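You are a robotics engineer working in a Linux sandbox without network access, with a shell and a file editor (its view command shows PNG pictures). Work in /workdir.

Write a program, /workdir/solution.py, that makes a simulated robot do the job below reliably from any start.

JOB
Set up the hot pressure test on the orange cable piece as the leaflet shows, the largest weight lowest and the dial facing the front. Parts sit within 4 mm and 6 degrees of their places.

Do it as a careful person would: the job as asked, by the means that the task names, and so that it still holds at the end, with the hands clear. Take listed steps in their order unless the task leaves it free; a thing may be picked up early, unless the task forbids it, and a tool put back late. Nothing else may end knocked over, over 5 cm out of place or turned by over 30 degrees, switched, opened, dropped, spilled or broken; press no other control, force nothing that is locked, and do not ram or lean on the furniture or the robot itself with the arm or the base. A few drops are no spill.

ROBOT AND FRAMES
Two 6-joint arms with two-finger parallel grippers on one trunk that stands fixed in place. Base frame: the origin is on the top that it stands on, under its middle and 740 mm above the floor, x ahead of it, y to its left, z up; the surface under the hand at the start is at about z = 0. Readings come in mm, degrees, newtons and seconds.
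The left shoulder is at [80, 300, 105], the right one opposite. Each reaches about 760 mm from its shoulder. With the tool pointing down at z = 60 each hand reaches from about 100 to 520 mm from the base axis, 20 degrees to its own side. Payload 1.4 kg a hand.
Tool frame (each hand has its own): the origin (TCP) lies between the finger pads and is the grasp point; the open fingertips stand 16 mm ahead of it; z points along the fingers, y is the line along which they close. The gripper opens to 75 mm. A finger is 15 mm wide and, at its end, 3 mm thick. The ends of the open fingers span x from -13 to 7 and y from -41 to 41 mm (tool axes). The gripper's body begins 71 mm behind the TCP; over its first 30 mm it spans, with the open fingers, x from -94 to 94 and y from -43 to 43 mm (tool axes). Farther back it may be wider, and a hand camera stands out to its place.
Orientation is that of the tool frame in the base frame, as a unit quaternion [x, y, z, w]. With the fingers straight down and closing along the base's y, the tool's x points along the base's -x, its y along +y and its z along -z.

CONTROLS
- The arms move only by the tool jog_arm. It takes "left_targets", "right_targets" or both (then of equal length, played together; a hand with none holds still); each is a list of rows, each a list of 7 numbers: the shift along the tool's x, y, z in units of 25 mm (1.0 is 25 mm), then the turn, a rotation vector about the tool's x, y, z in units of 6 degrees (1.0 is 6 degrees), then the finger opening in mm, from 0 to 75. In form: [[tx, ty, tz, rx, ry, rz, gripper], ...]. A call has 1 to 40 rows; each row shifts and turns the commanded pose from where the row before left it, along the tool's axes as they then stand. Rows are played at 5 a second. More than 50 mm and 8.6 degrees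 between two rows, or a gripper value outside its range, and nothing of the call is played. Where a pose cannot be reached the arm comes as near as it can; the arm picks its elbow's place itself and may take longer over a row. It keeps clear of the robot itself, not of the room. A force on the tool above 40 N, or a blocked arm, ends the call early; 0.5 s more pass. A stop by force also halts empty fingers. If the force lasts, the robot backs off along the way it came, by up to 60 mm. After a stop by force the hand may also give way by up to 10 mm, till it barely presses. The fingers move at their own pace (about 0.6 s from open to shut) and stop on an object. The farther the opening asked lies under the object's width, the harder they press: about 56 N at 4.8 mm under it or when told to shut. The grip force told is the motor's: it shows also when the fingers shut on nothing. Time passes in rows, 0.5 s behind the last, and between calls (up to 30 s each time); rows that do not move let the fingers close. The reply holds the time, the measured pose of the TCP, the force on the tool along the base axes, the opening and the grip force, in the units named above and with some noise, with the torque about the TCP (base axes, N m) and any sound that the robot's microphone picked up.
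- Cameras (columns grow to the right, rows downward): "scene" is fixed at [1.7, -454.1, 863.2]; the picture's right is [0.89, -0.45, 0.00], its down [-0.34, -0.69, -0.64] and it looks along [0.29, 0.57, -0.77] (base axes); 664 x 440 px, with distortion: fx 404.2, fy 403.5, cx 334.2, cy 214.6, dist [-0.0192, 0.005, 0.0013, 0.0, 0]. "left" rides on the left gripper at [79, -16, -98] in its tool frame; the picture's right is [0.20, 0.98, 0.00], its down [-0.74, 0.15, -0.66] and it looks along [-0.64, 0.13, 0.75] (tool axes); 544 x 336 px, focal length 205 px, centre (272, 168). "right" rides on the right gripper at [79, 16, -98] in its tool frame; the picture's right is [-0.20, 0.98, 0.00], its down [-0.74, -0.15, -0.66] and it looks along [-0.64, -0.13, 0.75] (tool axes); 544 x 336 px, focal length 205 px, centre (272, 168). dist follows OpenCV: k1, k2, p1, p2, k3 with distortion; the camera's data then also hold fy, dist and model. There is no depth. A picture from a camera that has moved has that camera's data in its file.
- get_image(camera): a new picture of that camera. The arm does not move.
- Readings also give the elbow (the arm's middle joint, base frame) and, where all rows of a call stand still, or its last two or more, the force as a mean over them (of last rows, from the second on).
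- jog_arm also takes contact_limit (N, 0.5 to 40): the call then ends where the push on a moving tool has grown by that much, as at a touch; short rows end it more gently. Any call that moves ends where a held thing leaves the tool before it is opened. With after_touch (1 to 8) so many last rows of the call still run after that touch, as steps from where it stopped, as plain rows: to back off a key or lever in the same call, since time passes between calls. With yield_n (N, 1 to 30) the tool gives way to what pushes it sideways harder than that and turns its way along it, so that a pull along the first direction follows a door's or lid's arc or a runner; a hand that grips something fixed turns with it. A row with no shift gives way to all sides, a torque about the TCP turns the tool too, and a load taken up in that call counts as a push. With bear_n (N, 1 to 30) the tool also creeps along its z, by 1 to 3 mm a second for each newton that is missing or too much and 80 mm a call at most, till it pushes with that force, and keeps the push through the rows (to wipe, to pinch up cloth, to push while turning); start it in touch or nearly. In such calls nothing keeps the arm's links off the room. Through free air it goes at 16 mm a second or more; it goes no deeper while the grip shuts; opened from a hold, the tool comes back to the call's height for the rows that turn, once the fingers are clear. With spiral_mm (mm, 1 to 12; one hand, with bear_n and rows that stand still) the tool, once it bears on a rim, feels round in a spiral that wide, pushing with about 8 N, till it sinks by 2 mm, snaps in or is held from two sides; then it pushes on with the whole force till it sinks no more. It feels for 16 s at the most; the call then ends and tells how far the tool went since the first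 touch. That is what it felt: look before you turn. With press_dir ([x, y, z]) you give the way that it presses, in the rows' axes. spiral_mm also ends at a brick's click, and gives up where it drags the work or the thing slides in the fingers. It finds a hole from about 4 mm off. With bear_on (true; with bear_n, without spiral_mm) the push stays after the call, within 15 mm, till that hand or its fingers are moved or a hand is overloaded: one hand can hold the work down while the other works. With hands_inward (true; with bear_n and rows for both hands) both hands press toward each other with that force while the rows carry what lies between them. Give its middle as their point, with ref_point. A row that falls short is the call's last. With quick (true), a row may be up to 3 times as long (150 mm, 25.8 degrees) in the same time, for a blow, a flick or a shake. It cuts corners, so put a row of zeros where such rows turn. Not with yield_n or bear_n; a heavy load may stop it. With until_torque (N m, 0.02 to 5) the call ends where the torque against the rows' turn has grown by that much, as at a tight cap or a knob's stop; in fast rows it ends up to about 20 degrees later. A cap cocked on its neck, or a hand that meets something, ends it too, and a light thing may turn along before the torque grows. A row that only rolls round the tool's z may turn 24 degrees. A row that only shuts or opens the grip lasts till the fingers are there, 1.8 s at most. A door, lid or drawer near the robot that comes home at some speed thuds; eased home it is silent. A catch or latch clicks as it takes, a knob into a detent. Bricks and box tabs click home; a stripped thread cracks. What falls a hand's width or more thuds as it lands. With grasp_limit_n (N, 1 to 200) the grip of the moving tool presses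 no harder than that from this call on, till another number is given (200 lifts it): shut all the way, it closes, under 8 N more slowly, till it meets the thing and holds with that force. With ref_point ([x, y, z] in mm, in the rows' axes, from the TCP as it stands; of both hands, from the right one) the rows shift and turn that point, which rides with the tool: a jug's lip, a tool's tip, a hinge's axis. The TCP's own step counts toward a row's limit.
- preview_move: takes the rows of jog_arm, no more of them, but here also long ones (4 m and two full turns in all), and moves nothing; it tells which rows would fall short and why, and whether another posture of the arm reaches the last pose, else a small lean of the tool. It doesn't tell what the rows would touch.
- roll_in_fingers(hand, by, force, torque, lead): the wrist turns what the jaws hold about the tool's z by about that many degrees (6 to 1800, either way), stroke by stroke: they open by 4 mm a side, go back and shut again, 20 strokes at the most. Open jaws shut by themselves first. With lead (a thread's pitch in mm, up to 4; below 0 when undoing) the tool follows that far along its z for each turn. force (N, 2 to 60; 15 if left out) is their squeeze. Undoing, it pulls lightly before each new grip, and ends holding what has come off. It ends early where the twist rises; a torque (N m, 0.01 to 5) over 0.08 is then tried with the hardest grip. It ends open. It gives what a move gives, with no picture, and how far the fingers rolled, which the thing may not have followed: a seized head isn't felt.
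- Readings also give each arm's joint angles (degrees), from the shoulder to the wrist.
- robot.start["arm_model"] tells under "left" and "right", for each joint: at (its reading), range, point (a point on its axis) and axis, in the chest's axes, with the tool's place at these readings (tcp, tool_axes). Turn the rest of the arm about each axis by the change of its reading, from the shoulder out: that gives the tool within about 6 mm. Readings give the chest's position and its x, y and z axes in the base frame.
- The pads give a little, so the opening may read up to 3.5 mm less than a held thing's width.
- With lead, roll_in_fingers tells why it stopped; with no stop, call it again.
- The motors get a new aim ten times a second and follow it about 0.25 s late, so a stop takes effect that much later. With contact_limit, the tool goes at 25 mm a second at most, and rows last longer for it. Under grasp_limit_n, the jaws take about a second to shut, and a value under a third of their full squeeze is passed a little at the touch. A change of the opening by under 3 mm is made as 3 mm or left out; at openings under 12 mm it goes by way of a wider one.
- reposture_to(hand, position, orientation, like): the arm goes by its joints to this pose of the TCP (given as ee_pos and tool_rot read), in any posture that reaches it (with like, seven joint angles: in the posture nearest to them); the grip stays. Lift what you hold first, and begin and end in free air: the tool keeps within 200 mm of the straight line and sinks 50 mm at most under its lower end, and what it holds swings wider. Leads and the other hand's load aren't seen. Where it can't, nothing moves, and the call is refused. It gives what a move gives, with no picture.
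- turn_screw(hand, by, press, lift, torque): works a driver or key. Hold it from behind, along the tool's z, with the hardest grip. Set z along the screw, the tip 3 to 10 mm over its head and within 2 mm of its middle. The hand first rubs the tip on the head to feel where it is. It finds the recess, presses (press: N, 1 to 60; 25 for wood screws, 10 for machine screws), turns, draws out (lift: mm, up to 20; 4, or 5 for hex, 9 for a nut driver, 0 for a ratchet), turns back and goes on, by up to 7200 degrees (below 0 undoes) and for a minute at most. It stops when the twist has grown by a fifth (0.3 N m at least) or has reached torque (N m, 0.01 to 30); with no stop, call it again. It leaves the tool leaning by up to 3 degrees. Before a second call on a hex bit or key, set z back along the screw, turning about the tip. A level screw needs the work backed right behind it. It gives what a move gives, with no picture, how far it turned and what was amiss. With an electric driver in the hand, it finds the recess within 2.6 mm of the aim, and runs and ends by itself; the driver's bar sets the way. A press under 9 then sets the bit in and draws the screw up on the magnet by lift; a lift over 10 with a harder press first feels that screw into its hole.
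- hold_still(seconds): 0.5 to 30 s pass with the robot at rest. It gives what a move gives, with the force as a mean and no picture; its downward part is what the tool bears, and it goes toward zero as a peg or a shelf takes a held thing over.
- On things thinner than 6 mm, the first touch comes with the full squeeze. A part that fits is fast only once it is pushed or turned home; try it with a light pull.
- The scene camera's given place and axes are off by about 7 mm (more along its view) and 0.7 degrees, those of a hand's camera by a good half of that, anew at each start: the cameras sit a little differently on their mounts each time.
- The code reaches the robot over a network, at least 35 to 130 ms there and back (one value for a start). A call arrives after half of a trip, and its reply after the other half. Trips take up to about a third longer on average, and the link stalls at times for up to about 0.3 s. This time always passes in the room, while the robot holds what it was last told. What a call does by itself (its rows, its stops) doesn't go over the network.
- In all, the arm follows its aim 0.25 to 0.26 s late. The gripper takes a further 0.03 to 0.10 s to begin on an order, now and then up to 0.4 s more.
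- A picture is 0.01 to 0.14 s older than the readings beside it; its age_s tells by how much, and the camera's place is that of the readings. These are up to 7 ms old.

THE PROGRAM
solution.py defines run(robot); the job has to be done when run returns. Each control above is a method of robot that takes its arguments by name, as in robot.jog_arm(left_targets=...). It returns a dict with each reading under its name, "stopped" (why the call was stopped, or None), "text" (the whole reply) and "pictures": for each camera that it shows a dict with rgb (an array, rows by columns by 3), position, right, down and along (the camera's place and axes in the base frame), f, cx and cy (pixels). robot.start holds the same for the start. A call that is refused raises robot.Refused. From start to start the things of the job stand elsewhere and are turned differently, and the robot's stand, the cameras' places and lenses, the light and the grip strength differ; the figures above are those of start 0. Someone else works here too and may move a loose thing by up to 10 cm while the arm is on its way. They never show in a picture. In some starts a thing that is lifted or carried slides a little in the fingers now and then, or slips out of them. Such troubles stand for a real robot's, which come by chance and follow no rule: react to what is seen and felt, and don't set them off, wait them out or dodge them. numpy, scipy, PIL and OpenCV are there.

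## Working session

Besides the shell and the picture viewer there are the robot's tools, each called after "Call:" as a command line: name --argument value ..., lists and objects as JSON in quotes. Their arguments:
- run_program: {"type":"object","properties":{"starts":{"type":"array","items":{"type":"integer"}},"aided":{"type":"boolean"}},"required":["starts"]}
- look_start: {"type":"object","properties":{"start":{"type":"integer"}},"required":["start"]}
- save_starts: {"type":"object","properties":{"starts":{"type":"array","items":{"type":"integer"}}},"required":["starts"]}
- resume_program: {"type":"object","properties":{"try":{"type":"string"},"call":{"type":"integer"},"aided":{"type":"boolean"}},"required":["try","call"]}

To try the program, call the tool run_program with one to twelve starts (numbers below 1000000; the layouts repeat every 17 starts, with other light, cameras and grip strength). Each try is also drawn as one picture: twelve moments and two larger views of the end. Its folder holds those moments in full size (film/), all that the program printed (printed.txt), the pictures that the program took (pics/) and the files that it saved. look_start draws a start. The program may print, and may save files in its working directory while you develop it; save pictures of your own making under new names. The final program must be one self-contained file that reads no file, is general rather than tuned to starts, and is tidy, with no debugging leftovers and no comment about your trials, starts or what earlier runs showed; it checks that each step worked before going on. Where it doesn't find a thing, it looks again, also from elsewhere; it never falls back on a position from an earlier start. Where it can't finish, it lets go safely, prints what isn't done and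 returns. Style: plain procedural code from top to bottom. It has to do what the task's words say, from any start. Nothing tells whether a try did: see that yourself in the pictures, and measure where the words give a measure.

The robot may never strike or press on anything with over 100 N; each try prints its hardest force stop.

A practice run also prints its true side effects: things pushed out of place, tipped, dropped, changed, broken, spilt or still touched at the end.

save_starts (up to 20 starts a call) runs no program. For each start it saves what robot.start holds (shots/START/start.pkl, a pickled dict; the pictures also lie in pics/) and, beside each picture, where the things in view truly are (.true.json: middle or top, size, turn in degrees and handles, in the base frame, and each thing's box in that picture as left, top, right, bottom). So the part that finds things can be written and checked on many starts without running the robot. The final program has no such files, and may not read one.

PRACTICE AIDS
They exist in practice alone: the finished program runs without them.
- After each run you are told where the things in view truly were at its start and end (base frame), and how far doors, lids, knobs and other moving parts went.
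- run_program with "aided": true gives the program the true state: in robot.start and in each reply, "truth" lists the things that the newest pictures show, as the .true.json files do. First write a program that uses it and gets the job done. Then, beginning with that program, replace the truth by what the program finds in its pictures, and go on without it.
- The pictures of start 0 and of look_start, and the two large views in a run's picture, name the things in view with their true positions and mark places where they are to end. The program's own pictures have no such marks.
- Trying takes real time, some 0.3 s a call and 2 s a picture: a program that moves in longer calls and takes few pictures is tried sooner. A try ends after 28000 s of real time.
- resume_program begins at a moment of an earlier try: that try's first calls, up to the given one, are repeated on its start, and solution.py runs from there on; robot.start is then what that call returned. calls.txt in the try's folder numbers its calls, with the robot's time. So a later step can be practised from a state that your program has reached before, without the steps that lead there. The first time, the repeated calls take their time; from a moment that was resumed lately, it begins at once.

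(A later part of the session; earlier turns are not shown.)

```bash
cd /workdir && cat src/c_move.py
```

```text
# ---------------------------------------------------------------- keeping clear

OTHER = {'left': 'right', 'right': 'left'}
SKIN = {name: np.vstack([outline(shape, np.array(eye), 12)[0] for eye in ([900, 0, 900], [0, 900, 900])])
        for name, shape in SHAPES.items()}
TUCKED = np.array([0, -22, 90, 86, 0, 0.])
MIDDLE = np.array([200, 0, 0])
# The room round its feet and its pole that the robot will not enter.
KEEP_OFF = [[post(-20, 0, 900, 36, ROBOT), post(-20, 0, 105, 52, ROBOT)]] + [
    [cylinder([60, y, 0], [60, y, 135], 62, ROBOT), cylinder([60, y, 0], [60, y, 180], 50, ROBOT),
     box((24, 96), (y - 108, y + 108), (0, 58), ROBOT)] for y in (-300, 300)]


def hand_balls(hand, gap):
    """Balls (x, y, z, radius) that make up a hand, in its tool frame."""
    balls = []
    for z in (16.5, 11, 5, *range(-3, -68, -9)):
        far, near, thick = (np.interp(-z, -FINGER[:, 0], FINGER[:, k]) for k in (1, 2, 3))
        balls += [[x, side * (gap / 2 + y), z, 0] for x in np.linspace(far, near, int((near - far) / 12) + 2)
                  for side in (-1, 1) for y in (0, thick)]
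    wide = max(gap / 2 + 12, 36)
    balls += [[x, y, -82, 15] for x in np.linspace(-80, -6, 6) for y in np.linspace(-wide, wide, 6)]
    balls += [[-44, 0, z, 34] for z in (-115, -140, -165)]
    lens = camera_seat(hand)[:3] @ [0, 0, -12, 1]
    return np.array(balls + [[*p, 7] for p in np.linspace([-12, 0, -112], lens, 9)] + [[*lens, 19]])


def spine(hand, q):
    """Points along an arm from its elbow to its fingers, for each set of joint angles."""
    at = [(arm_foot(hand) @ f)[..., None, :3, 3] for f in links(q)[1:]]
    share = np.arange(4)[:, None] / 4
    return np.concatenate([a + share * (b - a) for a, b in zip(at, at[1:])] + at[-1:], -2)


def clearance(hand, q, gap, ignore=(), floor=0):
    """How far an arm and its load stay from all else, for each set of joint angles. Fingertips may go lower."""
    balls = hand_balls(hand, gap)
    tips = np.flatnonzero(balls[:, 2] > 10)
    for name in set(borne_by(hand)) - set(ignore):
        points = carry(inverse(pose_of(hand)) @ pose_of(name), SKIN[name])
        balls = np.vstack([balls, np.c_[points, np.zeros(len(points))]])
    points = np.concatenate([carry(true_tool(hand, q), balls[:, :3]), spine(hand, q)[:, :8]], 1)
    points[:, tips, 2] += 6
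    # The leaflet leans back, so there is more room higher up.
    inward = unit((MIDDLE - points) * [1, 1, 0]) * np.minimum(points[..., 2:] / 2.2, 45)
    space = np.maximum(ROOM['space'][cells_of(points)], ROOM['space'][cells_of(points + inward)])
    gaps = np.minimum(points[..., 2] - floor, space + 10)
    obstacles = [(SHAPES[name], pose_of(name)) for name in THINGS
                 if name not in ignore and THINGS[name]['on'] != hand]
    obstacles += [(shape, np.eye(4)) for shape in KEEP_OFF]
    if OTHER[hand] not in ignore:
        obstacles += [(arm_shape(OTHER[hand]), np.eye(4)), (hand_shape(75), pose_of(OTHER[hand]))]
    low, high = points.min(1), points.max(1)
    for shape, pose in obstacles:
        ends = carry(pose, corners(shape))
        start, end = ends.min(0) - 65, ends.max(0) + 65
        rows = np.flatnonzero(((high > start) & (low < end)).all(1))
        row, column = np.nonzero(((points[rows] > start) & (points[rows] < end)).all(2))
        near = rows[row], column
        local = carry(inverse(pose), points[near])
        gaps[near] = np.min([gaps[near]] + [distance(solid, local) for solid in shape], 0)
    return (gaps - np.r_[balls[:, 3], np.full(8, 42)]).min(1)


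def joint_line(hand, start, end, pace):
    """Joint angles from start (left out) to end, so that the hand goes by pace mm at most."""
    travel = np.linalg.norm(np.diff(spine(hand, np.linspace(start, end, 5)), axis=0), axis=2).sum(0).max()
    count = int(max(travel, 3 * np.abs(end - start)[3:].sum()) / pace) + 1
    return np.linspace(start, end, count + 1)[1:]


def raised(hand, q):
    """This posture, and some with the hand higher up and nearer to the arm's foot."""
    inward = -turn('z', q[0])[:3, 0]
    steps = np.array([up * np.array([0, 0, 1]) + back * inward for up in (45, 100, 170) for back in (0, 70, 150)])
    options = np.clip(joint_angles(frame(steps) @ links(q)[-1]), LOWEST + 3, HIGHEST - 3)
    return [q, *options[np.isfinite(options).all(1)]]


def route(hand, goal, floor=0):
    """Joint angles at the corners of the clearest short way to the goal, or None."""
    start, gap = ARMS[hand]['q'], ARMS[hand]['gap']
    least = min(clearance(hand, np.array([start, goal]), gap, floor=floor).min() - 1, 8)

    def cost(a, b):
        room = clearance(hand, joint_line(hand, a, b, 14), gap, floor=floor)
        return np.sum(1 + (40 / np.maximum(room, 2)) ** 3) if room.min() > least else np.inf

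    firsts = [(q, cost(start, q) if k else 0) for k, q in enumerate(raised(hand, start))]
    lasts = [(q, cost(q, goal) if k else 0) for k, q in enumerate(raised(hand, goal))]
    options = [(there + back, len(joint_line(hand, a, b, 14)), a, b) for a, there in firsts for b, back in lasts]
    best, way = np.inf, None
    for ends, length, a, b in sorted(options, key=lambda option: option[0] + option[1]):
        if ends + 1.5 * length < best:
            total = ends + cost(a, b)
            if total < best:
                best, way = total, [a, b, goal]
    return way


# ---------------------------------------------------------------- moving

# For friction each joint trails its command: by LEAD times the way it has gone, and by PLAY at most.
LEAD = np.array([.6, 1.5, .9, .6, .7, .8])
PLAY = np.array([.2, .5, .45, .42, .4, .2])
ROW_UNITS = np.array([25, 25, 25, 6, 6, 6])


def jog(robot, hand, commands):
    """Send commanded poses as rows. False if the robot stopped on the way or fell short of the last."""
    arm = ARMS[hand]
    for first in range(0, len(commands), 40):
        chain = np.array([arm['command'], *commands[first:first + 40]])
        steps = step_between(np.eye(4), inverse(chain[:-1]) @ chain[1:]) / ROW_UNITS
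        reply = robot.jog_arm(**{hand + '_targets': np.c_[steps, np.full(len(steps), arm['opening'])].tolist()})
        take_readings(reply)
        arm['command'] = chain[-1]
        if reply['stopped']:
            print(f'The {hand} arm stopped: {reply["stopped"]}')
            arm.update(command=arm['reading'], doubt=1)
            return False
    return 'out of reach' not in reply['text'] or np.linalg.norm(step_between(chain[-1], arm['reading'])[:3]) < 5


def follow(robot, hand, path, free=True):
    """Go through these joint angles, leading each joint by its play. In free air, learn from where it ends."""
    arm = ARMS[hand]
    lead, aims = np.zeros(6), []
    for before, q in zip([arm['q'], *path], path):
        lead = np.clip(lead + LEAD * (q - before), -PLAY, PLAY)
        aims.append(q + lead)
    commands = [arm['command']]
    for pose in arm_foot(hand) @ links(np.array(aims))[-1]:
        commands += list(straight(commands[-1], pose, 45, 8))
    if not jog(robot, hand, commands[1:] + commands[-1:]):
        return False
    if free:
        off = np.linalg.norm(step_between(arm_foot(hand) @ links(path[-1])[-1], arm['reading'])[:3])
        if off > 6 and np.linalg.norm(arm['force']) > 10:
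            print(f'The {hand} arm has met something.')
            return False
        doubt = arm.get('doubt', 0.3)
        error = np.clip(arm['q'] - path[-1], -2, 2)
        arm.update(command=arm_foot(hand) @ links(aims[-1] + doubt * error)[-1], doubt=max(0.3, 0.6 * doubt))
    return True


def grip(robot, hand, opening):
    opening = float(np.clip(opening, 0, 75))
    if opening == 0 or opening != ARMS[hand]['opening']:
        ARMS[hand]['opening'] = opening
        jog(robot, hand, [ARMS[hand]['command']] * 4)


def slide(robot, hand, tool, pace=8, free=True):
    """Move the tool on a straight line."""
    path = angles_for(hand, straight(pose_of(hand), tool, pace, pace / 3))
    if not np.isfinite(path).all():
        return False
    return follow(robot, hand, np.clip(path, LOWEST, HIGHEST), free)


def settle(robot, hand, tool, tolerance, point=(0, 0, 0)):
    """Correct until this point of the tool is within tolerance of its aim; height counts for less."""
    def miss():
        return np.linalg.norm((carry(tool, [point]) - carry(pose_of(hand), [point])) * [1, 1, 0.5])

    for _ in range(6):
        if miss() > tolerance and not slide(robot, hand, tool):
            return False
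    return miss() < tolerance + 1.5


def travel(robot, hand, goal, floor=0):
    """Take an arm to these joint angles by a clear way."""
    way = route(hand, goal, floor)
    if way is None:
        return False
    path = np.vstack([joint_line(hand, a, b, 22) for a, b in zip([ARMS[hand]['q'], *way], way)])
    return follow(robot, hand, path)


def make_room(robot, hand, postures, floor=0):
    """Fold the other arm away if it stands near these postures of this one."""
    other = OTHER[hand]
    needed = spine(hand, postures).reshape(-1, 3)
    options = np.vstack([ARMS[other]['q'], TUCKED + np.outer(np.arange(-100, 101, 20), [1, 0, 0, 0, 0, 0])])
    apart = np.linalg.norm(spine(other, options)[:, :, None] - needed, axis=3).min((1, 2))
    if apart[0] > 240:
        return
    merit = np.minimum(apart, 380) - 0.3 * np.abs(options[:, 0])
    merit -= 6 * np.maximum(60 - clearance(other, options, ARMS[other]['gap'], [hand], floor), 0)
    for k in np.argsort(-merit)[:4]:
        if k == 0 or travel(robot, other, options[k], floor):
            return


def go(robot, hand, goal, floor=0):
    if not joint_room(goal) > -1:
        return False
    make_room(robot, hand, np.linspace(ARMS[hand]['q'], goal, 6), floor)
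    return travel(robot, hand, goal, floor)


def rise(robot, hand):
    """Lift a hand straight up from its first pose, leaning it no more than its wrist needs."""
    start, swing = ARMS[hand]['reading'], ARMS[hand]['q'][0]
    leans = turn('z', swing) @ turn('y', -np.arange(45)) @ turn('z', -swing)
    path = []
    for up in np.arange(8, 232 - start[2, 3], 8):
        options = joint_angles(inverse(arm_foot(hand)) @ frame(start[:3, 3] + [0, 0, up], (leans @ start)[:, :3, :3]))
        path.append(options[np.argmax(joint_room(options) > 1.5)])
    follow(robot, hand, path)


# ---------------------------------------------------------------- looking

def look(robot, hand):
    """Take a picture with this hand and learn from it."""
    picture = robot.get_image(camera=hand)['pictures'][hand]
    note_tool(hand, camera_reading(picture) @ inverse(ARMS[hand]['seat']))
    return interpret(hand, picture['rgb'])


def viewpoints(hand, random, count=1200):
    """Joint angles of random postures that hold the camera over the top."""
    swing, out, up, lean, aside, roll = random.uniform([-125, 120, 140, -5, -45, -100], [125, 470, 340, 65, 45, 100],
                                                       (count, 6)).T
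    tools = turn('z', swing) @ shift(out, 0, up) @ turn('y', -lean) @ turn('x', aside) @ DOWN @ turn('z', roll)
    q = joint_angles(tools)
    return q[joint_room(q) > 3]


def view_gains(hand, q, interest):
    """How much of the interesting ground the camera would show, beside its own fingers."""
    cells = interest[::4, ::4] > 0.01
    seen = carry(inverse(true_tool(hand, q) @ camera_seat(hand)), GRID[::4, ::4][cells])
    across, along = np.moveaxis(seen[..., :2] / np.maximum(seen[..., 2:], 1), -1, 0)
    shown = (np.abs(across) < 1.15) & (along > -0.7) & (along < -0.05) & (seen[..., 2] > 50)
    return (shown * ramp(np.linalg.norm(seen, axis=2), 560, 400)) @ interest[::4, ::4][cells]


def explore(robot, wanted, interest, views):
    """Look from one new place after another, over the ground of most interest, until the wanted things are known."""
    random = np.random.default_rng(int(ROOM['looks'].sum()))
    for _ in range(views):
        if set(wanted) <= set(present()):
            break
        floor = 0 if set(NAMES) <= set(THINGS) else 80 if set(RODS) <= set(THINGS) else 165
        ground = interest * ROOM['unseen'] * (1 + 30 * ROOM['leads']) * ramp(ROOM['space'], -250, 0)
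        options = []
        for hand in SIDE:
            q = viewpoints(hand, random)
            gains = view_gains(hand, q, ground / ground.max()) / (1 + np.abs(q - ARMS[hand]['q']).sum(1) / 500)
            gains *= clearance(hand, q, ARMS[hand]['gap'], [OTHER[hand]], floor) > 45
            options += [(gains[k], hand, q[k]) for k in np.argsort(-gains)[:3] if gains[k] > 0]
        for _, hand, q in sorted(options, key=lambda option: -option[0]):
            if go(robot, hand, q, floor):
                look(robot, hand)
                break
    return set(wanted) <= set(present())


def watch(robot, hand, spot):
    """Bring the other hand's camera to see this spot from above and from the side of this hand's view."""
    other = OTHER[hand]
    q = viewpoints(other, np.random.default_rng(int(ROOM['looks'].sum())), 12000)
    cameras = true_tool(other, q) @ camera_seat(other)
    seen = carry(inverse(cameras), spot + np.array([[0, 0, 0], [0, 0, 30], [0, 0, -15]]))
    across, along = (seen[:, 0, :2] / np.maximum(seen[:, 0, 2:], 1)).T
    sight, first = unit(spot - cameras[:, :3, 3]), unit((spot - camera_of(hand)[:3, 3]) * [1, 1, 0])
    gains = (np.abs(across) < 0.8) * (along > -0.55) * (along < -0.15) * ramp(-sight[:, 2], 0.15, 0.4)
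    gains *= (1.1 - (sight @ first) ** 2) * (1 - sight[:, 2] ** 4) / np.maximum(np.linalg.norm(seen[:, 0], axis=1), 220) ** 2
    best = np.argsort(-gains)[:min(np.count_nonzero(gains), 150)]
    for k in best[clearance(other, q[best], ARMS[other]['gap']) > 50] if len(best) else ():
        back = inverse(cameras[k])
        robot_parts = [(hand_shape(ARMS[hand]['gap']), back @ pose_of(hand), 5), (FRAMEWORK + arm_shape(hand), back, 8)]
        if (cast(robot_parts, seen[k])[0] > 1).all() and travel(robot, other, q[k]):
            trace('watch', seen[k, 0], sight[k], first)  # dev
            return True
    return False
```

```bash
cd /workdir && sed -n 1,270p src/d_job.py
```

```text
# ---------------------------------------------------------------- grasps and seats

def grasps(point, azimuths, leans, width, best_lean, room=None, extra=0):
    """Tool poses that pinch a thing at this point. room is how far below it the fingertips may go."""
    table = []
    for azimuth in azimuths:
        for lean in leans:
            cos, sin = np.cos(np.radians(lean)), np.sin(np.radians(lean))
            depths, aside = (0, 5, 9, 12.5), 0
            if room is not None:
                aside = np.clip(lean / 8, -3, 3)
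                depths = [max(16.5 + ((6.5 - abs(aside)) * abs(sin) - room) / cos, 0)]
            for depth in depths:
                pose = shift(*point) @ turn('z', azimuth) @ turn('y', -lean) @ DOWN @ shift(-aside, 0, -depth)
                table.append((pose, width, extra + ((lean - best_lean) / 25) ** 2 + 0.3 * depth * (room is None)))
    return table


ROUND, HALVES = turn('z', np.arange(0, 360, 15)), turn('z', np.array([0, 180]))
THICKNESS = dict(zip(WEIGHTS, (12, 9.5, 8)))
GRASPS = {
    'cable': [grasp for x in (-39, 39) for grasp in grasps((x, 0, 0), [0], range(-30, 61, 15), 22, 15)],
    'yoke': grasps((0, 0, 60), range(0, 180, 15), range(-105, 106, 15), 10, 20),
    'bridge': grasps((0, 0, 6), [0], range(-45, 46, 9), 24, 10, 5)
    + grasps((0, 0, 17), range(0, 180, 15), range(-36, 37, 9), 17, 10, 4, 4),
    'gauge': grasps((0, 0, 21), [-90, 90], range(-130, 131, 10), 53, 50)
    + grasps((0, 0, 21), [0, 180], range(0, 101, 10), 20, 50),
}
GRASPS.update({name: grasps((0, 0, 100), [0], range(-110, 111, 10), 12, 20) for name in RODS})
GRASPS.update({name: grasps((0, 0, THICKNESS[name] / 2), [0], range(-30, 36, 5), width, 5, THICKNESS[name] / 2 - 1)
               for name, width in zip(WEIGHTS, (52, 42, 32))})
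# The turns that leave a thing as it was.
SAME = {name: ROUND for name in RODS + WEIGHTS}
SAME.update(yoke=HALVES, bridge=HALVES, gauge=ROUND[:1],
            cable=(HALVES[:, None] @ turn('x', np.arange(0, 360, 15))).reshape(-1, 4, 4))
# In the leaflet's order: the height of each part's seat, and how far above it the part first meets its guides.
SEATS = {'outer rod': (14.5, 27), 'inner rod': (14.5, 27), 'cable': (45.6, 9), 'yoke': (56.5, 106.5),
         'large weight': (80, 51), 'medium weight': (92, 39), 'small weight': (101.7, 29.5),
         'bridge': (149, 18), 'gauge': (185, 40)}
SOCKETS = {}


def seat_of(name):
    """Where a part belongs. The dial faces the side of the base that has the label."""
    yaw = 90 if name == 'cable' else 180 if name == 'gauge' and ROOM['front'] < 0 else 0
    return pose_of('base') @ shift(SOCKETS.get(name, 0), 0, SEATS[name][0]) @ turn('z', yaw)


def mouth_of(name):
    """Where a part has to be as it first meets what guides it."""
    pose = seat_of(name) @ shift(z=SEATS[name][1])
    if name in ('yoke', 'bridge'):
        tops = np.array([pose_of(rod)[:3] @ [0, 0, 153, 1] for rod in RODS])
        x, y, _ = (tops[1] - tops[0]) @ pose[:3, :3]
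        pose = frame(tops.mean(0), pose[:3, :3]) @ turn('z', np.degrees(np.arctan(y / x)))
        return pose @ shift(z=-4.5 if name == 'yoke' else -0.5)
    if name in WEIGHTS:
        return frame(pose_of('yoke')[:3] @ [0, 0, 74.5, 1], pose[:3, :3])
    if name == 'gauge':
        return frame(pose_of('bridge')[:3] @ [0, 0, 22, 1], pose[:3, :3]) @ shift(z=54)
    return pose


def most_like(name, pose, model):
    """Of the poses in which a thing is just as in this one, the one that is turned most like the model."""
    spins = SAME[name]
    if len(spins) > 2:
        spins = (HALVES[:, None] @ turn('x' if name == 'cable' else 'z', np.arange(360))).reshape(-1, 4, 4)
    return (pose @ spins)[np.linalg.norm(step_between(model, pose @ spins)[:, 3:], axis=1).argmin()]


def seated(name):
    """Whether a part was seen to stand in its place. Guides leave less play than the camera's error."""
    if name not in present() or THINGS[name]['on'] != 'base':
        return False
    off = step_between(most_like(name, seat_of(name), pose_of(name)), pose_of(name))
    trace('seated?', name, off)  # dev
    return (np.hypot(*off[:2]) < (3 if name == 'cable' else 4.5) and off[2] < 4.5
            and np.hypot(*off[3:5]) < 6 and abs(off[5]) < 3.5)


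# ---------------------------------------------------------------- planning

# Postures in which something went wrong, to be shunned from then on.
SETBACKS = {hand: np.zeros((0, 6)) for hand in SIDE}


def note_setback(hand, tool):
    SETBACKS[hand] = np.vstack([SETBACKS[hand], np.nan_to_num(angles_for(hand, tool))])


def rate(hand, name, tools, gap, lift):
    """Merit of taking or leaving a thing with the tool at these poses; below 0 it can't be done."""
    shape = tools.shape[:-2]
    tools, gap = tools.reshape(-1, 4, 4), np.broadcast_to(gap, shape).ravel()
    way = np.stack([tools @ shift(z=-back) for back in (0, 20, 45)] + [shift(z=lift * k) @ tools for k in (0.5, 1)], 1)
    merit = np.full(len(tools), -99.)
    rows = np.flatnonzero((tools[:, 2, 2] < 0.2) & (joint_room(angles_for(hand, tools)) > 1))
    if not len(rows):
        return merit.reshape(shape)
    q = angles_for(hand, way[rows])
    room = joint_room(q).min(1)
    for width in np.unique(gap):
        able = np.flatnonzero((gap[rows] == width) & (room > 1))
        for some in (able[k:k + 400] for k in range(0, len(able), 400)):
            clear = clearance(hand, q[some].reshape(-1, 6), width, [name, OTHER[hand]]).reshape(-1, 5)
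            clear = (clear - [0, 1, 2, 2, 2]).min(1)
            strain = np.maximum(55 - q[some, :, 2].min(1), 0) / 8 + np.abs(q[some, 0, 4]) / 30
            ease = 30 - 60 / np.clip(clear, 2.5, 30) - strain - 12 / np.minimum(room[some], 12)
            setbacks = (np.abs(q[some, :1] - SETBACKS[hand]).max(2) < 14).sum(1)
            merit[rows[some]] = np.where(clear > 2.5, np.maximum(ease, 0.1) - 9 * setbacks, clear - 10)
    return merit.reshape(shape)


@cache
def grasp_table(name):
    """The grasps in which the open hand stays clear of the thing itself. A narrow miss costs extra."""
    table = []
    for grasp, width, cost in GRASPS[name]:
        balls = hand_balls('left', min(width + 20, 75))
        points = carry(grasp @ shift(z=-np.array([0, 20, 45])), balls[:, :3])
        room = (np.min([distance(solid, points) for solid in SHAPES[name]], 0) - balls[:, 3]).min()
        if room > (0.5 if name == 'bridge' else 4):
            table.append((grasp, width, cost + 3 * max(4 - room, 0)))
    return table


def lift_of(name, on):
    """How far a thing has to go straight up from this bearer to be free."""
    return 52 if on == 'holder' else SEATS[name][1] + 12 if on == 'base' else 30


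def rate_grasps(hand, name, poses, on, tools, widths, costs):
    """Merit of each of these grasps, for the thing at each of these poses."""
    merit = rate(hand, name, poses[:, None] @ np.array(tools), np.minimum(np.add(widths, 20), 75), lift_of(name, on))
    return np.where(merit > 0, 30 + merit - np.array(costs) / 2, -999)


def ways_to_hold(name, pose, on, handicap=0):
    """The ways to hold a thing at this pose, each with its merit, hand, tool pose in the thing and width."""
    tools, widths, costs = zip(*grasp_table(name))
    ways = []
    for hand in SIDE:
        merit = rate_grasps(hand, name, pose @ SAME[name], on, tools, widths, costs)
        ways += [dict(merit=merit[:, k].max() - handicap, hand=hand, grasp=SAME[name][merit[:, k].argmax()] @ tools[k],
                      width=widths[k], cost=costs[k], pose=pose) for k in np.flatnonzero(merit.max(0) > 0)]
    return ways


def best_ways(name, ways, poses, on):
    """For each pose, the best of these ways to hold a thing that serves there as well: its merit and its index."""
    merit = np.full((len(poses), len(ways) + 1), -999.)
    for hand in SIDE:
        own = [k for k, way in enumerate(ways) if way['hand'] == hand]
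        if own:
            there, *grasps = ([ways[k][key] for k in own] for key in ('merit', 'grasp', 'width', 'cost'))
            merit[:, own] = there + rate_grasps(hand, name, poses, on, *grasps)
    return merit.max(1), merit.argmax(1)


def free_poses(name):
    """Poses in which a thing can be laid down on clear green top, at spots spread over both arms' reach."""
    room = np.minimum(np.minimum(ROOM['space'] - 25, FOOT_DISTANCE - 100), np.hypot(GRID[..., 0] + 20, GRID[..., 1]) - 70)
    for other in set(THINGS) - {name}:
        local = carry(inverse(pose_of(other)), GRID + [0, 0, 8])
        room = np.minimum(room, np.min([distance(solid, local) for solid in SHAPES[other]], 0))
    ends = corners(SHAPES[name])
    middle = (ends.min(0) + ends.max(0)) / 2
    room -= np.linalg.norm(ends - middle, axis=1).max() + 12
    room[(FOOT_DISTANCE > 430) | (cv2.blur(np.float32(ROOM['green'] > 0), (9, 9)) < 0.6)] = 0
    poses = []
    for _ in range(10):
        spot = GRID.reshape(-1, 3)[(np.minimum(room, 45) * (1 - np.abs(FOOT_DISTANCE - 300) / 600)).argmax()]
        if room.max() > 0:
            for lie in {'yoke': LIES[name][1:], 'gauge': LIES[name], 'cable': LIES[name][1:]}.get(name, LIES[name][:1]):
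                lie = frame(-(lie[:3] @ [*middle, 1]) * [1, 1, 0]) @ lie
                poses += list(frame(spot) @ ROUND[::2] @ lie)
        room[np.linalg.norm(GRID - spot, axis=2) < 110] = 0
    return np.reshape(poses, (-1, 4, 4))


def assorted(ways):
    """The best few ways of each hand, and some of the others."""
    hands = [sorted((way for way in ways if way['hand'] == hand), key=lambda way: -way['merit']) for hand in SIDE]
    return [way for own in hands for way in own[:3] + own[3::len(own) // 12 + 1]]


def ways_to_finish(name):
    """The ways to hold a part in its seat. The gauge may also go in askew, where it can be turned from there."""
    ways = ways_to_hold(name, seat_of(name), 'base')
    if name == 'gauge':
        askew = seat_of(name) @ ROUND[2:-1]
        for pose, merit in zip(askew, best_ways(name, assorted(ways), askew, 'base')[0]):
            if merit > 0:
                ways += ways_to_hold(name, pose, 'base', 18 + max(105 - merit, 0))
    return ways


def plan(name):
    """A hand, grasp and width to take a part with, and the pose and bearer to bring it to.

    That is its seat if one grasp serves well at both ends, and else a place on the top to grasp it anew."""
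    pose, on, finals = pose_of(name), THINGS[name]['on'], ways_to_finish(name)
    merit, choice = best_ways(name, finals, pose @ SAME[name], on)
    best, step = merit.max(), None
    trace('direct', name, len(finals), best)  # dev
    if best > 0:
        way = finals[choice[merit.argmax()]]
        step = way['hand'], SAME[name][merit.argmax()] @ way['grasp'], way['width'], way['pose'], 'base'
    if best < 80 and finals and len(poses := free_poses(name)):
        ways = assorted(ways_to_hold(name, pose, on))
        there, choice = best_ways(name, ways, poses, None)
        onward = best_ways(name, assorted(finals), poses, None)[0]
        merit = np.minimum(there, np.maximum(onward, np.random.uniform(20, 30, len(poses))))
        k = (merit + 0.2 * np.maximum(there, onward)).argmax()
        trace('via', there[k], onward[k], poses[k][:3, 3])  # dev
        if merit[k] > max(best, 0) + 15:
            way = ways[choice[k]]
            step = way['hand'], way['grasp'], way['width'], poses[k], None
    return step


# ---------------------------------------------------------------- handling

def attach(name, on, pose, spread, pivot):
    """Put a thing on a new bearer. Its spread holds for shifts along and turns about the pivot's axes."""
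    put(name, on, pose, np.zeros(6))
    slopes = step_between(pose, pivot @ nudge(0.01 * np.diag(spread)) @ inverse(pivot) @ pose) / 0.01
    COVARIANCE[SLOT[name], SLOT[name]] = slopes.T @ slopes


def backed_off(hand, tool, gap, ignore):
    """The tool drawn back along its z as far as is free, up to 75 mm."""
    poses = tool @ shift(z=-np.arange(20, 76, 5))
    q = angles_for(hand, poses)
    free = joint_room(q) > 1
    free[free] = clearance(hand, q[free], gap, ignore) > 3
    return poses[max(np.append(free, False).argmin() - 1, 0)]


def find(robot, name):
    """See to it that a thing's place is known: look where it was last, then everywhere and for any way of lying."""
    if name in present():
        return True
    ROOM['unseen'][:] = 1
    if name in THINGS:
        explore(robot, [name], ramp(np.linalg.norm(GRID - pose_of(name)[:3, 3] * [1, 1, 0], axis=2), 260, 40) ** 2, 5)
    if not explore(robot, [name], WITHIN_REACH, 10):
        ROOM['dropped'] = True
    return explore(robot, [name], WITHIN_REACH, 15)


def approach(robot, name, hand, grasp):
    """Bring the open fingers round a thing. False if it is not where it was, or they don't get there."""
    planned = pose_of(name)
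    for final in (False, True):
        look(robot, hand)
        pose = most_like(name, pose_of(name), planned)
        trace('pick', name, 'off', step_between(planned, pose), 'to go', step_between(pose_of(hand), pose @ grasp))  # dev
        off = step_between(planned @ grasp, pose @ grasp)
        if not (final or name in present()) or np.linalg.norm(off[:3]) > 12 or np.linalg.norm(off[3:]) > 12:
            return False
        if not ((final or slide(robot, hand, pose @ grasp @ shift(z=-20))) and settle(robot, hand, pose @ grasp, 1.3)):
            note_setback(hand, planned @ grasp)
            return False
    return True
```

```bash
cd /workdir && sed -n 270,545p src/d_job.py; cat wrap.py
```

```text
def pick(robot, name, hand, grasp, width):
    """Grasp a thing. False if the fingers don't get hold of it."""
    planned, opening = pose_of(name) @ grasp, min(width + 20, 75)
    above = backed_off(hand, planned, opening, [OTHER[hand]])
    grip(robot, hand, opening)
    if not go(robot, hand, angles_for(hand, above)):
        note_setback(hand, planned)
        return False
    if approach(robot, name, hand, grasp):
        in_hand = inverse(pose_of(hand)) @ pose_of(name)
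        grip(robot, hand, 0)
        trace('gap', ARMS[hand]['gap'], width)  # dev
        if width - 5 < ARMS[hand]['gap'] < width + 2.5:
            attach(name, hand, in_hand, [1.2, 1.5, 1.2, 2, 3, 2], np.eye(4))
            ARMS[hand]['hold'] = ARMS[hand]['gap']
            return True
        grip(robot, hand, min(max(opening, ARMS[hand]['gap'] + 10), 75))
        note_setback(hand, planned)
        THINGS[name]['lost'] = True
    slide(robot, hand, above)
    return False


def holds(robot, name, hand):
    """Whether the thing is still in the fingers. If it has just slipped out, note where to look for it."""
    if THINGS[name]['on'] != hand:
        return False
    if ARMS[hand]['gap'] < ARMS[hand]['hold'] - 2:
        grip(robot, hand, 0)
        loosen(name, stray_spread(name))
        ARMS[hand]['hold'] = ARMS[hand]['gap']
    if ARMS[hand]['gap'] > 3.5:
        return True
    print(f'The {name} slipped out of the fingers.')
    pose, seat = pose_of(name), seat_of(name)
    if np.hypot(*(pose - seat)[:2, 3]) < 6:
        put(name, 'base', inverse(pose_of('base')) @ frame(seat[:3, 3], pose[:3, :3]), [1.5, 1.5, 3, 2, 2, 5])
    else:
        put(name, None, frame(pose[:3, 3] * [1, 1, 0]) @ LIES[name][-1], lying_spread(name))
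    THINGS[name]['lost'] = ROOM['dropped'] = True
    slide(robot, hand, backed_off(hand, pose_of(hand), 0, [name]))
    grip(robot, hand, 75 if clearance(hand, ARMS[hand]['q'][None], 75, [name])[0] > 10 else 20)
    look(robot, hand)
    return False


def let_go(robot, name, hand, on, pose, spread):
    """Ease the push, open the fingers, draw the hand back and see where the thing has stayed."""
    follow(robot, hand, [ARMS[hand]['q']], free=False)
    grip(robot, hand, ARMS[hand]['gap'] + 14)
    pose = inverse(pose_of(on)) @ pose
    attach(name, on, pose, spread, frame(pose[:3, 3]))
    slide(robot, hand, backed_off(hand, pose_of(hand), ARMS[hand]['gap'], [name]))
    if look(robot, hand)['seen'].get(name) is False:
        THINGS[name]['lost'] = True


def tool_for(name, hand, pose):
    """The tool's pose that brings the held thing to this one."""
    return pose @ inverse(pose_of(name)) @ pose_of(hand)


def bring(robot, name, hand, pose):
    """Carry the held thing to this pose."""
    goal = np.clip(angles_for(hand, tool_for(name, hand, pose)), LOWEST + 2, HIGHEST - 2)
    arrived = go(robot, hand, goal)
    if not holds(robot, name, hand):
        return False
    loosen(name, 0.3 * stray_spread(name))
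    return arrived


def foot_of(name, pose):
    """The point of a part at this pose that goes into its guides first."""
    return pose[:3] @ [0, 0, -54 * (name == 'gauge'), 1]


def line_up(robot, name, hand, spin, eyes):
    """Line the held part up just over its guides, by these hands' cameras."""
    for up, tolerance in ((10, 1.5), (4, 0.6)):
        for eye in eyes:
            look(robot, eye)
        off = step_between(mouth_of(name) @ spin, pose_of(name))
        trace('over', off)  # dev
        if 'base' not in present() or np.hypot(*off[:2]) > 30 or off[2] < 0:
            return False
        tool = tool_for(name, hand, shift(z=up) @ mouth_of(name) @ spin)
        if not settle(robot, hand, tool, tolerance, foot_of(name, inverse(pose_of(hand)) @ pose_of(name))):
            note_setback(hand, tool_for(name, hand, seat_of(name) @ spin))
            return False
    return True


def sink(robot, name, hand, spin, eyes):
    """Lower the lined-up part down its guides, stage by stage. True if it is seen to be down."""
    way = mouth_of(name)[2, 3] - seat_of(name)[2, 3]
    for depth in [*np.arange(15, way - 6, 24), way]:
        pose = moved(mouth_of(name), step_between(mouth_of(name), seat_of(name)) * depth / way) @ spin
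        moving = slide(robot, hand, tool_for(name, hand, pose), 4, free=False)
        trace('   lag', step_between(pose, pose_of(name))[:3], ARMS[hand]['force'])  # dev
        if not moving or pose_of(name)[2, 3] > pose[2, 3] + 5:
            return False
        if depth == 15 and len(eyes) > 1:
            look(robot, eyes[0])
            trace('   entered', foot_of(name, pose_of(name)) - foot_of(name, pose))  # dev
            if np.hypot(*(foot_of(name, pose_of(name)) - foot_of(name, pose))[:2]) > 5:
                return False
    for _ in range(2):
        slide(robot, hand, tool_for(name, hand, shift(z=-4) @ seat_of(name) @ spin), 3, free=False)
        look(robot, eyes[0])
        trace('down', step_between(seat_of(name) @ spin, pose_of(name)), ARMS[hand]['force'])  # dev
        if pose_of(name)[2, 3] < seat_of(name)[2, 3] + 3.5:
            return True
    return False


def lift_to(robot, name, hand, height):
    """Lift the held thing straight up until it is seen at this height, even if it slides in the fingers."""
    for _ in range(3):
        if pose_of(name)[2, 3] > height - 6 or not holds(robot, name, hand):
            break
        slide(robot, hand, shift(z=height - pose_of(name)[2, 3]) @ pose_of(hand), free=False)
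        if holds(robot, name, hand):
            look(robot, hand)


def insert(robot, name, hand, spins):
    """Put the held part in its seat, turned by the handiest of these spins, and let go of it."""
    for attempt in range(4):
        if not (holds(robot, name, hand) and find(robot, 'base')):
            return
        tools = tool_for(name, hand, seat_of(name) @ spins)
        merit = rate(hand, name, tools, ARMS[hand]['gap'] + 10, lift_of(name, 'base'))
        spin = spins[merit.argmax()]
        trace('insert', name, 'merit', merit.max())  # dev
        if merit.max() < -9:
            return
        if not bring(robot, name, hand, shift(z=24) @ mouth_of(name) @ spin):
            continue
        watched = (attempt or name == 'gauge') and watch(robot, hand, foot_of(name, mouth_of(name)))
        eyes = [OTHER[hand], hand] if watched else [hand]
        down = line_up(robot, name, hand, spin, eyes) and sink(robot, name, hand, spin, eyes)
        for part in borne_by('base'):
            loosen(part, [0.4, 0.4, 0.2, 0.4, 0.4, 0.3])
        if not holds(robot, name, hand):
            return
        if down:
            let_go(robot, name, hand, 'base', pose_of(name), [1.5, 1.5, 2, 1.5, 1.5, 2])
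            return
        print(f'The {name} did not go in.')
        loosen(name, 0.5 * stray_spread(name))
        lift_to(robot, name, hand, mouth_of(name)[2, 3] + 20)
    note_setback(hand, tools[merit.argmax()])


def turn_gauge(robot, hand, goal):
    """Turn the held gauge about its stem in the bush, until its dial faces as at the goal, and let go of it."""
    foot = pose_of('gauge')[:3, 3]
    for _ in range(3):
        arc = straight(frame(foot, pose_of('gauge')[:3, :3]), frame(foot, goal[:3, :3]), spin=2)
        path = angles_for(hand, tool_for('gauge', hand, arc))
        if joint_room(path).min() < 0 or not follow(robot, hand, path, free=False):
            note_setback(hand, pose_of(hand))
            break
        look(robot, hand)
        trace('turned', step_between(goal, pose_of('gauge')))  # dev
        if abs(step_between(goal, pose_of('gauge'))[5]) < 1.5:
            break
    let_go(robot, 'gauge', hand, 'base', pose_of('gauge'), [1, 1, 1, 1, 1, 3])


def lay_down(robot, name, hand, poses, on=None):
    """Put the held thing down at the handiest of these poses, if any is within reach."""
    poses = (poses[:, None] @ SAME[name][::len(SAME[name]) // 25 + 1]).reshape(-1, 4, 4)
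    lift = lift_of(name, on)
    for _ in range(3):
        if not (len(poses) and holds(robot, name, hand)):
            return
        merit = rate(hand, name, tool_for(name, hand, poses), ARMS[hand]['gap'] + 10, lift)
        pose = poses[merit.argmax()]
        trace('lay', name, merit.max(), pose[:3, 3])  # dev
        if merit.max() < -9:
            return
        if bring(robot, name, hand, shift(z=lift + 10) @ pose):
            look(robot, hand)
            foot = (inverse(pose_of(hand)) @ pose_of(name))[:3, 3]
            if (settle(robot, hand, tool_for(name, hand, shift(z=47 if on else 10) @ pose), 1.2, foot)
                    and slide(robot, hand, tool_for(name, hand, shift(z=-3) @ pose), 4, free=False)):
                let_go(robot, name, hand, on, pose, np.minimum(lying_spread(name), 4))
                return
        if holds(robot, name, hand):
            note_setback(hand, tool_for(name, hand, pose))
            lift_to(robot, name, hand, pose[2, 3] + lift)


# ---------------------------------------------------------------- the job

def survey(robot):
    """Raise both hands and look round until all things and the base's front are known."""
    set_up(robot.start)
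    for hand in SIDE:
        interpret(hand, robot.start['pictures'][hand]['rgb'])
    for hand in SIDE:
        rise(robot, hand)
        look(robot, hand)
    explore(robot, NAMES, WITHIN_REACH, 25)
    trace('found', missing(), ROOM['front'])  # dev
    if not (find(robot, 'base') and find(robot, RODS[0])):
        return False
    for _ in range(6):
        if abs(ROOM['front']) < 8:
            view_base(robot)
    nearer = 55 if (inverse(pose_of('base')) @ pose_of(RODS[0]))[0, 3] > 0 else -55
    SOCKETS.update(zip(RODS, (-nearer, nearer)))
    return True


def view_base(robot):
    """Look at the rig from a new place."""
    ROOM['unseen'][:] = 1
    explore(robot, [None], ramp(np.linalg.norm(GRID - pose_of('base')[:3, 3], axis=2), 130, 60), 1)


def move_part(robot, name, hand, grasp, width, goal, on):
    """Carry out one step of a plan. A part that can't be got to its goal is put back."""
    bearer, spins = THINGS[name]['on'], inverse(seat_of(name)) @ goal @ SAME[name]
    if not pick(robot, name, hand, grasp, width):
        return
    origin = pose_of(name)
    if name == 'gauge' and on == 'base' and np.linalg.norm(step_between(goal, origin)[:3]) < 6:
        turn_gauge(robot, hand, goal)
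        return
    lift_to(robot, name, hand, origin[2, 3] + lift_of(name, bearer))
    if on == 'base':
        insert(robot, name, hand, spins)
    else:
        lay_down(robot, name, hand, goal[None])
    if bearer != 'base':
        lay_down(robot, name, hand, origin[None], bearer)
    if THINGS[name]['on'] == hand:
        lay_down(robot, name, hand, free_poses(name))


def mount(robot, name):
    """Get one part into its place, grasping it anew as often as that takes."""
    for _ in range(12):
        if not (find(robot, 'base') and find(robot, name)) or THINGS[name]['on'] in ARMS:
            return False
        if seated(name):
            return True
        step = plan(name)
        if step is None:
            view_base(robot)
        else:
            trace('plan', name, step[0], step[2], step[4], 'lean', np.degrees(np.arccos(-(pose_of(name) @ step[1])[2, 2])))  # dev
            move_part(robot, name, *step)
    return seated(name)


def run(robot):
    try:
        if survey(robot) and all(mount(robot, name) for name in SEATS):
            view_base(robot)
    except robot.Refused as refusal:
        print('The robot refused a call:', refusal)
        for hand in SIDE:
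            for name in borne_by(hand):
                lay_down(robot, name, hand, free_poses(name))
    for hand in SIDE:
        travel(robot, hand, TUCKED + [25 * SIDE[hand], 0, 0, 0, 0, 0])
    left = [name for name in SEATS if not seated(name)]
    print('Not done: ' + ', '.join(left) + ' not in place.' if left else 'The test is set up.')


# ================================================================ dev wrapper
import pickle, time, traceback
np.set_printoptions(precision=1, suppress=True, linewidth=200)
LOG = []; NCALL = [0]; T0 = time.time(); TRUTH = {}; TRACE = open('trace.txt', 'w'); _print = print
def print(*a):
    _print(*a); trace('PRINT', *a)
def trace(*a):
    _print('[%d %.0fs]' % (NCALL[0], time.process_time()), *[round(float(x), 2) if isinstance(x, (float, np.floating)) else x for x in a], flush=True, file=TRACE)
def state():
    return pickle.dumps(dict(MEAN=MEAN, COVARIANCE=COVARIANCE.astype(np.float64), ARMS=ARMS, THINGS=THINGS, ROOM={k: (v.astype(np.float16) if isinstance(v, np.ndarray) else v) for k, v in ROOM.items()}))
class Logged:
    def __init__(s, r): s.r = r; s.start = r.start; s.Refused = r.Refused
    def __getattr__(s, n):
        f = getattr(s.r, n)
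        def g(**k):
            r = f(**k); NCALL[0] += 1
            LOG.append((n, k, dict(r), NCALL[0]))
            return r
        return g
_run, _interpret = run, interpret
STATES = []
def interpret(hand, rgb):
    import zlib
    STATES.append((NCALL[0], hand, zlib.compress(state(), 1)))
    p = _interpret(hand, rgb)
    if DEBUG: trace('   look', len(STATES) - 1, hand[0], ' '.join('%s%s%.0f/%d' % (n[:3], {True: '+', False: '-', None: '?'}[v], 100 * p['fits'][n]['score'], p['fits'][n]['count']) for n, v in p['seen'].items() if n in p['fits'] and (v is not None or p['fits'][n]['count'] > 14)))
    return p
DEBUG = True
def run(robot):
    try:
        _run(Logged(robot))
    except Exception:
        print(traceback.format_exc())
    finally:
        trace('end')
        pickle.dump(dict(start=dict(robot.start), log=LOG, states=STATES, final=state()), open('log.pkl', 'wb'))
```

```bash
cd /workdir && cat rp.py dev.py see.py crop.py ed.py sv.py; cat runs/014_start10/printed.txt | head -60
```

```text
from dev import *
# python rp.py RUN k0 k1 : replay looks in sequence from the state at k0 (no grasp changes in between unless state reloaded)
S=fresh();D=getlog(sys.argv[1]);S.trace=print
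for k in map(int,sys.argv[2].split(',')):
    h,rgb=at_look(S,D,k);p=S.interpret(h,rgb)
    print(k,h[0],' '.join('%s%s%.0f/%d'%(n[:3],{True:'+',False:'-',None:'?'}[v],100*p['fits'][n]['score'],p['fits'][n]['count']) for n,v in p['seen'].items() if n in p['fits'] and (v is not None or p['fits'][n]['count']>14)))
import sys,pickle,time,types,glob,os
import numpy as np,cv2
from mont import *
np.set_printoptions(precision=2,suppress=True,linewidth=170)
def fresh(parts='abcdef'):
    m=types.ModuleType('S');src=''.join(open(f).read() for f in sorted(glob.glob('/workdir/src/?_*.py')) if os.path.basename(f)[0] in parts)
    open('/tmp/S.py','w').write(src);m.trace=lambda *a:None;exec(compile(src,'/tmp/S.py','exec'),m.__dict__);return m
TN={'base':'pressure rig base','holder':'drilled plywood holder','rest':'plywood yoke rest','bridge':'gauge bridge','cable':'cable test piece','yoke':'load yoke','large weight':'large ring weight','medium weight':'medium ring weight','small weight':'small ring weight','gauge':'dent gauge','outer rod':'guide rod','inner rod':'guide rod'}
def err(S,name,truth):
    T=S.pose_of(name);e=S.corners(S.SHAPES[name]);c=S.carry(T,[(e.min(0)+e.max(0))/2])[0]
    ts=[t for t in truth if t['name']==TN[name]]
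    if not ts: return None
    t=min(ts,key=lambda t:np.linalg.norm(c-t['centre']));yaw=np.degrees(np.arctan2(T[1,0],T[0,0]))
    dy=0 if 'weight' in name or 'rod' in name else (yaw-t['yaw']+90)%180-90
    return np.r_[c-t['centre']+[0,0,11*(name=='rest')],dy,np.degrees(np.arccos(abs(T[2,2])))-t['tilt']]
def draw(S,pic,rgb,s=2,names=None):
    im=cv2.resize(np.ascontiguousarray(rgb[...,::-1]),None,fx=s,fy=s,interpolation=cv2.INTER_CUBIC);h=pic['hand'];txt=[]
    def one(n,T,col,label):
        P,_,sd,_=S.contour(pic,S.SHAPES[n],T,S.scenery(h,[o for o in S.THINGS if o!=n and not S.THINGS[o]['lost']]));uv=S.project(h,S.carry(T,P))
        for u in uv: cv2.circle(im,tuple(((u+.5)*s*16-8).round().astype(int)),int(5*s),col,-1,cv2.LINE_AA,4)
        if len(uv): txt.append((label,uv.mean(0)*s,col))
    for n in S.THINGS:
        if names and n not in names: continue
        f=pic['fits'].get(n,{});ok=pic['seen'].get(n)
        one(n,S.inverse(S.camera_of(h))@S.pose_of(n),(255,0,255) if ok else (255,255,0) if ok is None else (0,0,255),'%s %.2f/%d'%(n[:3],f.get('score',0),f.get('count',0)))
    for r in pic.get('tried',[]):
        if r['count'] and pic['fits'].get(r['name']) is not r: one(r['name'],r['pose'],(0,255,255),'?%s %.2f'%(r['name'][:3],r['merit']))
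    im=np.ascontiguousarray(im[::-1,::-1])
    for l,u,col in txt: cv2.putText(im,l,(int(im.shape[1]-u[0])-30,int(im.shape[0]-u[1])-22),0,.42,col,1,cv2.LINE_AA)
    return im
import zlib,json
def restore(S,blob):
    d=pickle.loads(blob);S.MEAN[:]=d['MEAN'];S.COVARIANCE[:]=d['COVARIANCE']
    for k in('ARMS','THINGS','ROOM'):
        (k=='ROOM' or getattr(S,k).clear());getattr(S,k).update({a:(b.astype(float) if isinstance(b,np.ndarray) else b) for a,b in d[k].items()})
def rundir(run): return sorted(glob.glob(f'/workdir/runs/{run}'))[-1]
def getlog(run): return pickle.load(open(rundir(run)+'/log.pkl','rb'))
def at_look(S,D,k):
    n,h,b=D['states'][k];restore(S,zlib.decompress(b))
    r=D['start'] if n==0 else [l for l in D['log'] if l[3]==n][0][2]
    return h,r['pictures'][h]['rgb']
def truth_of(s):
    T={}
    for f in glob.glob(f'/workdir/shots/{s}/pics/*.true.json'):
        for t in json.load(open(f))['things']: T[(t['name'],tuple(t['centre']))]=t
    return list(T.values())
from dev import *
# python see.py RUN k1,k2[,..] [scale] [raw]
S=fresh();D=getlog(sys.argv[1]);ims=[];sc=float(sys.argv[3]) if len(sys.argv)>3 else 1.4
for k in map(int,sys.argv[2].split(',')):
    h,rgb=at_look(S,D,k);pic=S.interpret(h,rgb)
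    ims.append(draw(S,pic,rgb,sc) if len(sys.argv)<5 else cv2.resize(np.ascontiguousarray(rgb[::-1,::-1,::-1]),None,fx=sc,fy=sc,interpolation=cv2.INTER_CUBIC))
mont(ims,min(2 if sc>1.05 else 3,len(ims)),'v/a.png',sys.argv[2].split(','))
from dev import *
# python crop.py name run:k,k run:k ... ; zoomed raw + overlay
S=fresh();name=[n for n in S.NAMES if n.startswith(sys.argv[1])][0];ims=[]
for a in sys.argv[2:]:
    run,ks=a.split(':');D=getlog(run)
    for k in map(int,ks.split(',')):
        h,rgb=at_look(S,D,k);pic=S.interpret(h,rgb)
        T=S.inverse(S.camera_of(h))@S.pose_of(name);uv=S.project(h,S.carry(T,S.corners(S.SHAPES[name])))
        lo=np.maximum(uv.min(0)-10,0).astype(int);hi=np.minimum(uv.max(0)+10,[544,336]).astype(int);s=min(760/(hi-lo)[0],420/(hi-lo)[1])
        im=cv2.resize(np.ascontiguousarray((255*(rgb[lo[1]:hi[1],lo[0]:hi[0],::-1]/255.)**.7).astype(np.uint8)),None,fx=s,fy=s,interpolation=cv2.INTER_CUBIC)
        P,_,sd,_=S.contour(pic,S.SHAPES[name],T,S.scenery(h,[o for o in S.present() if o!=name]))
        for u in S.project(h,S.carry(T,P)): cv2.circle(im,tuple(((u-lo+.5)*s*16-8).round().astype(int)),18,(255,0,255),-1,cv2.LINE_AA,4)
        ims.append(im[::-1,::-1])
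mont(ims,2 if max(i.shape[1] for i in ims)>450 else 4,'v/a.png')
import glob
def rep(old,new,count=1):
    hit=[f for f in glob.glob('/workdir/src/?_*.py') if old in open(f).read()]
    assert len(hit)==1,(len(hit),old[:70])
    s=open(hit[0]).read();assert count==0 or s.count(old)==count,(s.count(old),old[:70]);open(hit[0],'w').write(s.replace(old,new))
def func(name,new):
    import re
    for f in glob.glob('/workdir/src/?_*.py'):
        s=open(f).read();m=re.search(r'^def '+name+r'\(.*?(?=\n\n\n|\n*\Z)',s,re.S|re.M)
        if m: open(f,'w').write(s[:m.start()]+new.strip('\n')+s[m.end():] if new.strip() else s[:m.start()]+s[m.end():].lstrip('\n'));return
    raise KeyError(name)
from dev import *
# replay the survey pictures of a run from scratch
for run in sys.argv[1].split(','):
    S=fresh();D=getlog(run);S.set_up(D['start']);s=int(run.split('start')[1]);truth=truth_of(s);first={};ims=[]
    pics=[(h,D['start']) for h in S.SIDE];k=0;log=[l for l in D['log']];last=D['start']
    def one(h,rgb):
        p=S.interpret(h,rgb)
        for n in S.present(): first.setdefault(n,k)
        if len(sys.argv)>2 and str(k) in sys.argv[2].split(','): ims.append(draw(S,p,rgb,1.4))
    for h in S.SIDE: one(h,D['start']['pictures'][h]['rgb']);k+=1
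    for n,a,r,i in log:
        if n=='get_image':
            one(a['camera'],r['pictures'][a['camera']]['rgb']);k+=1
            if k>28: break
        else:
            if min(x[-1][6] for x in a.values())<70: break
            S.take_readings(r)
    E={n:err(S,n,truth) for n in S.THINGS};E={n:e for n,e in E.items() if e is not None};m=np.median(list(E.values()),0)
    print(run,k,'missing',S.missing(),{n[:3]:v for n,v in first.items()},'bad',[(n,(e-m).round()) for n,e in E.items() if np.abs(e-m)[2:].max()>3 or np.abs(e-m).max()>8],flush=True)
    if ims: mont(ims,2,'v/a.png')
[0 2s]    look 0 l hol+99/63 yok+93/168
[0 3s]    look 1 r res+94/95
[2 3s]    look 2 l hol+96/26 res?49/20 yok+90/93 gau+82/121
[4 4s]    look 3 r res+84/76 cab+86/91
[6 4s]    look 4 r res+70/127 cab+93/68 med+92/32 sma+97/17
[8 5s]    look 5 r hol+88/42 res-15/40 yok+66/119 bas+76/232 bri+99/80
[11 6s]    look 6 l res+66/127 cab+94/57 med+94/40 sma+94/22 lar+97/49
[13 7s]    look 7 l hol+89/72 gau+74/103 out+84/68 inn+77/70
[13 7s] found [] 19.4
[13 8s] direct outer rod 118 112.56
[13 8s] plan outer rod left 12 base lean 10.48
[16 8s]    look 8 l hol+99/77 out+94/65 inn+71/71
[16 8s] pick outer rod off [ 0.6 -1.1 -0.1 -0.1  0.2  0.1] to go [ -1.   12.7 -72.7   0.2  -0.5   0. ]
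[19 9s]    look 9 l hol+99/98 out+82/36 inn+77/105
[19 9s] pick outer rod off [ 0.7 -1.1 -0.4 -0.1  0.1  0. ] to go [-1.5 -0.3  1.5  0.  -0.1 -0.2]
[22 9s] gap 10.8 12
[24 9s]    look 10 l hol+99/80 out+96/53 inn+67/84
[24 9s] insert outer rod merit 26.85
[26 10s]    look 11 l bas+79/207 res+67/115 cab+65/59 yok+77/131 med+94/43 sma+98/23 gau+75/104 out+93/65
[26 10s] over [ 3.6 -1.4 22.4 -0.  -0.7 -0. ]
[32 11s] insert outer rod merit 26.83
[34 11s]    look 12 l bas+70/213 hol+90/38 res+58/130 bri+98/20 cab+70/61 yok+77/92 med+89/43 gau+79/107 out+93/65
[34 11s] over [-6.6  3.8 30.9  0.1  0.3 -0.1]
[40 11s] insert outer rod merit 26.67
[42 12s]    look 13 l bas+98/147 res+64/51 yok+78/130 lar+99/54 med+98/42 sma+98/23 out+93/67
[42 12s] over [ 7.3 -1.6 29.5 -0.3 -1.1  1.1]
[48 12s] insert outer rod merit 26.75
[50 13s]    look 14 l bas+68/249 hol+87/63 res+61/138 bri+99/60 cab+81/24 yok+81/42 med+90/50 gau+72/107 out+91/70
[50 13s] over [-18.7  11.1   0.7   3.6   8.1  -0.8]
[56 13s] lay outer rod -61.92 [ 330.  -426.5    6. ]
[56 13s] lay outer rod -61.92 [ 330.  -426.5    6. ]
[56 13s] lay outer rod -61.92 [ 330.  -426.5    6. ]
[56 13s] lay outer rod -61.92 [ 330.  -426.5    6. ]
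[56 14s] lay outer rod -61.92 [ 330.  -426.5    6. ]
[56 14s] lay outer rod -61.92 [ 330.  -426.5    6. ]
Not done: outer rod, inner rod, cable, yoke, large weight, medium weight, small weight, bridge, gauge not in place.
[58 14s] end
```

```bash
cd /workdir && export OMP_NUM_THREADS=1 && python see.py 014_start10 9,10,11,12 1.4 && python rp.py 014_start10 10,11,12
```

```text
10 l hol+99/80 out+96/53 inn+67/84
11 l bas+79/207 res+67/115 cab+65/59 yok+77/131 med+94/43 sma+98/23 gau+75/104 out+93/65
      strayed outer rod [ 5.08 -0.   35.64] 39.71824131806689 31.769844437916102 0.9531547623463664
12 l bas+70/213 hol+90/38 res+58/130 bri+98/20 cab+70/61 yok+77/92 med+89/43 gau+79/107 out+95/78
```

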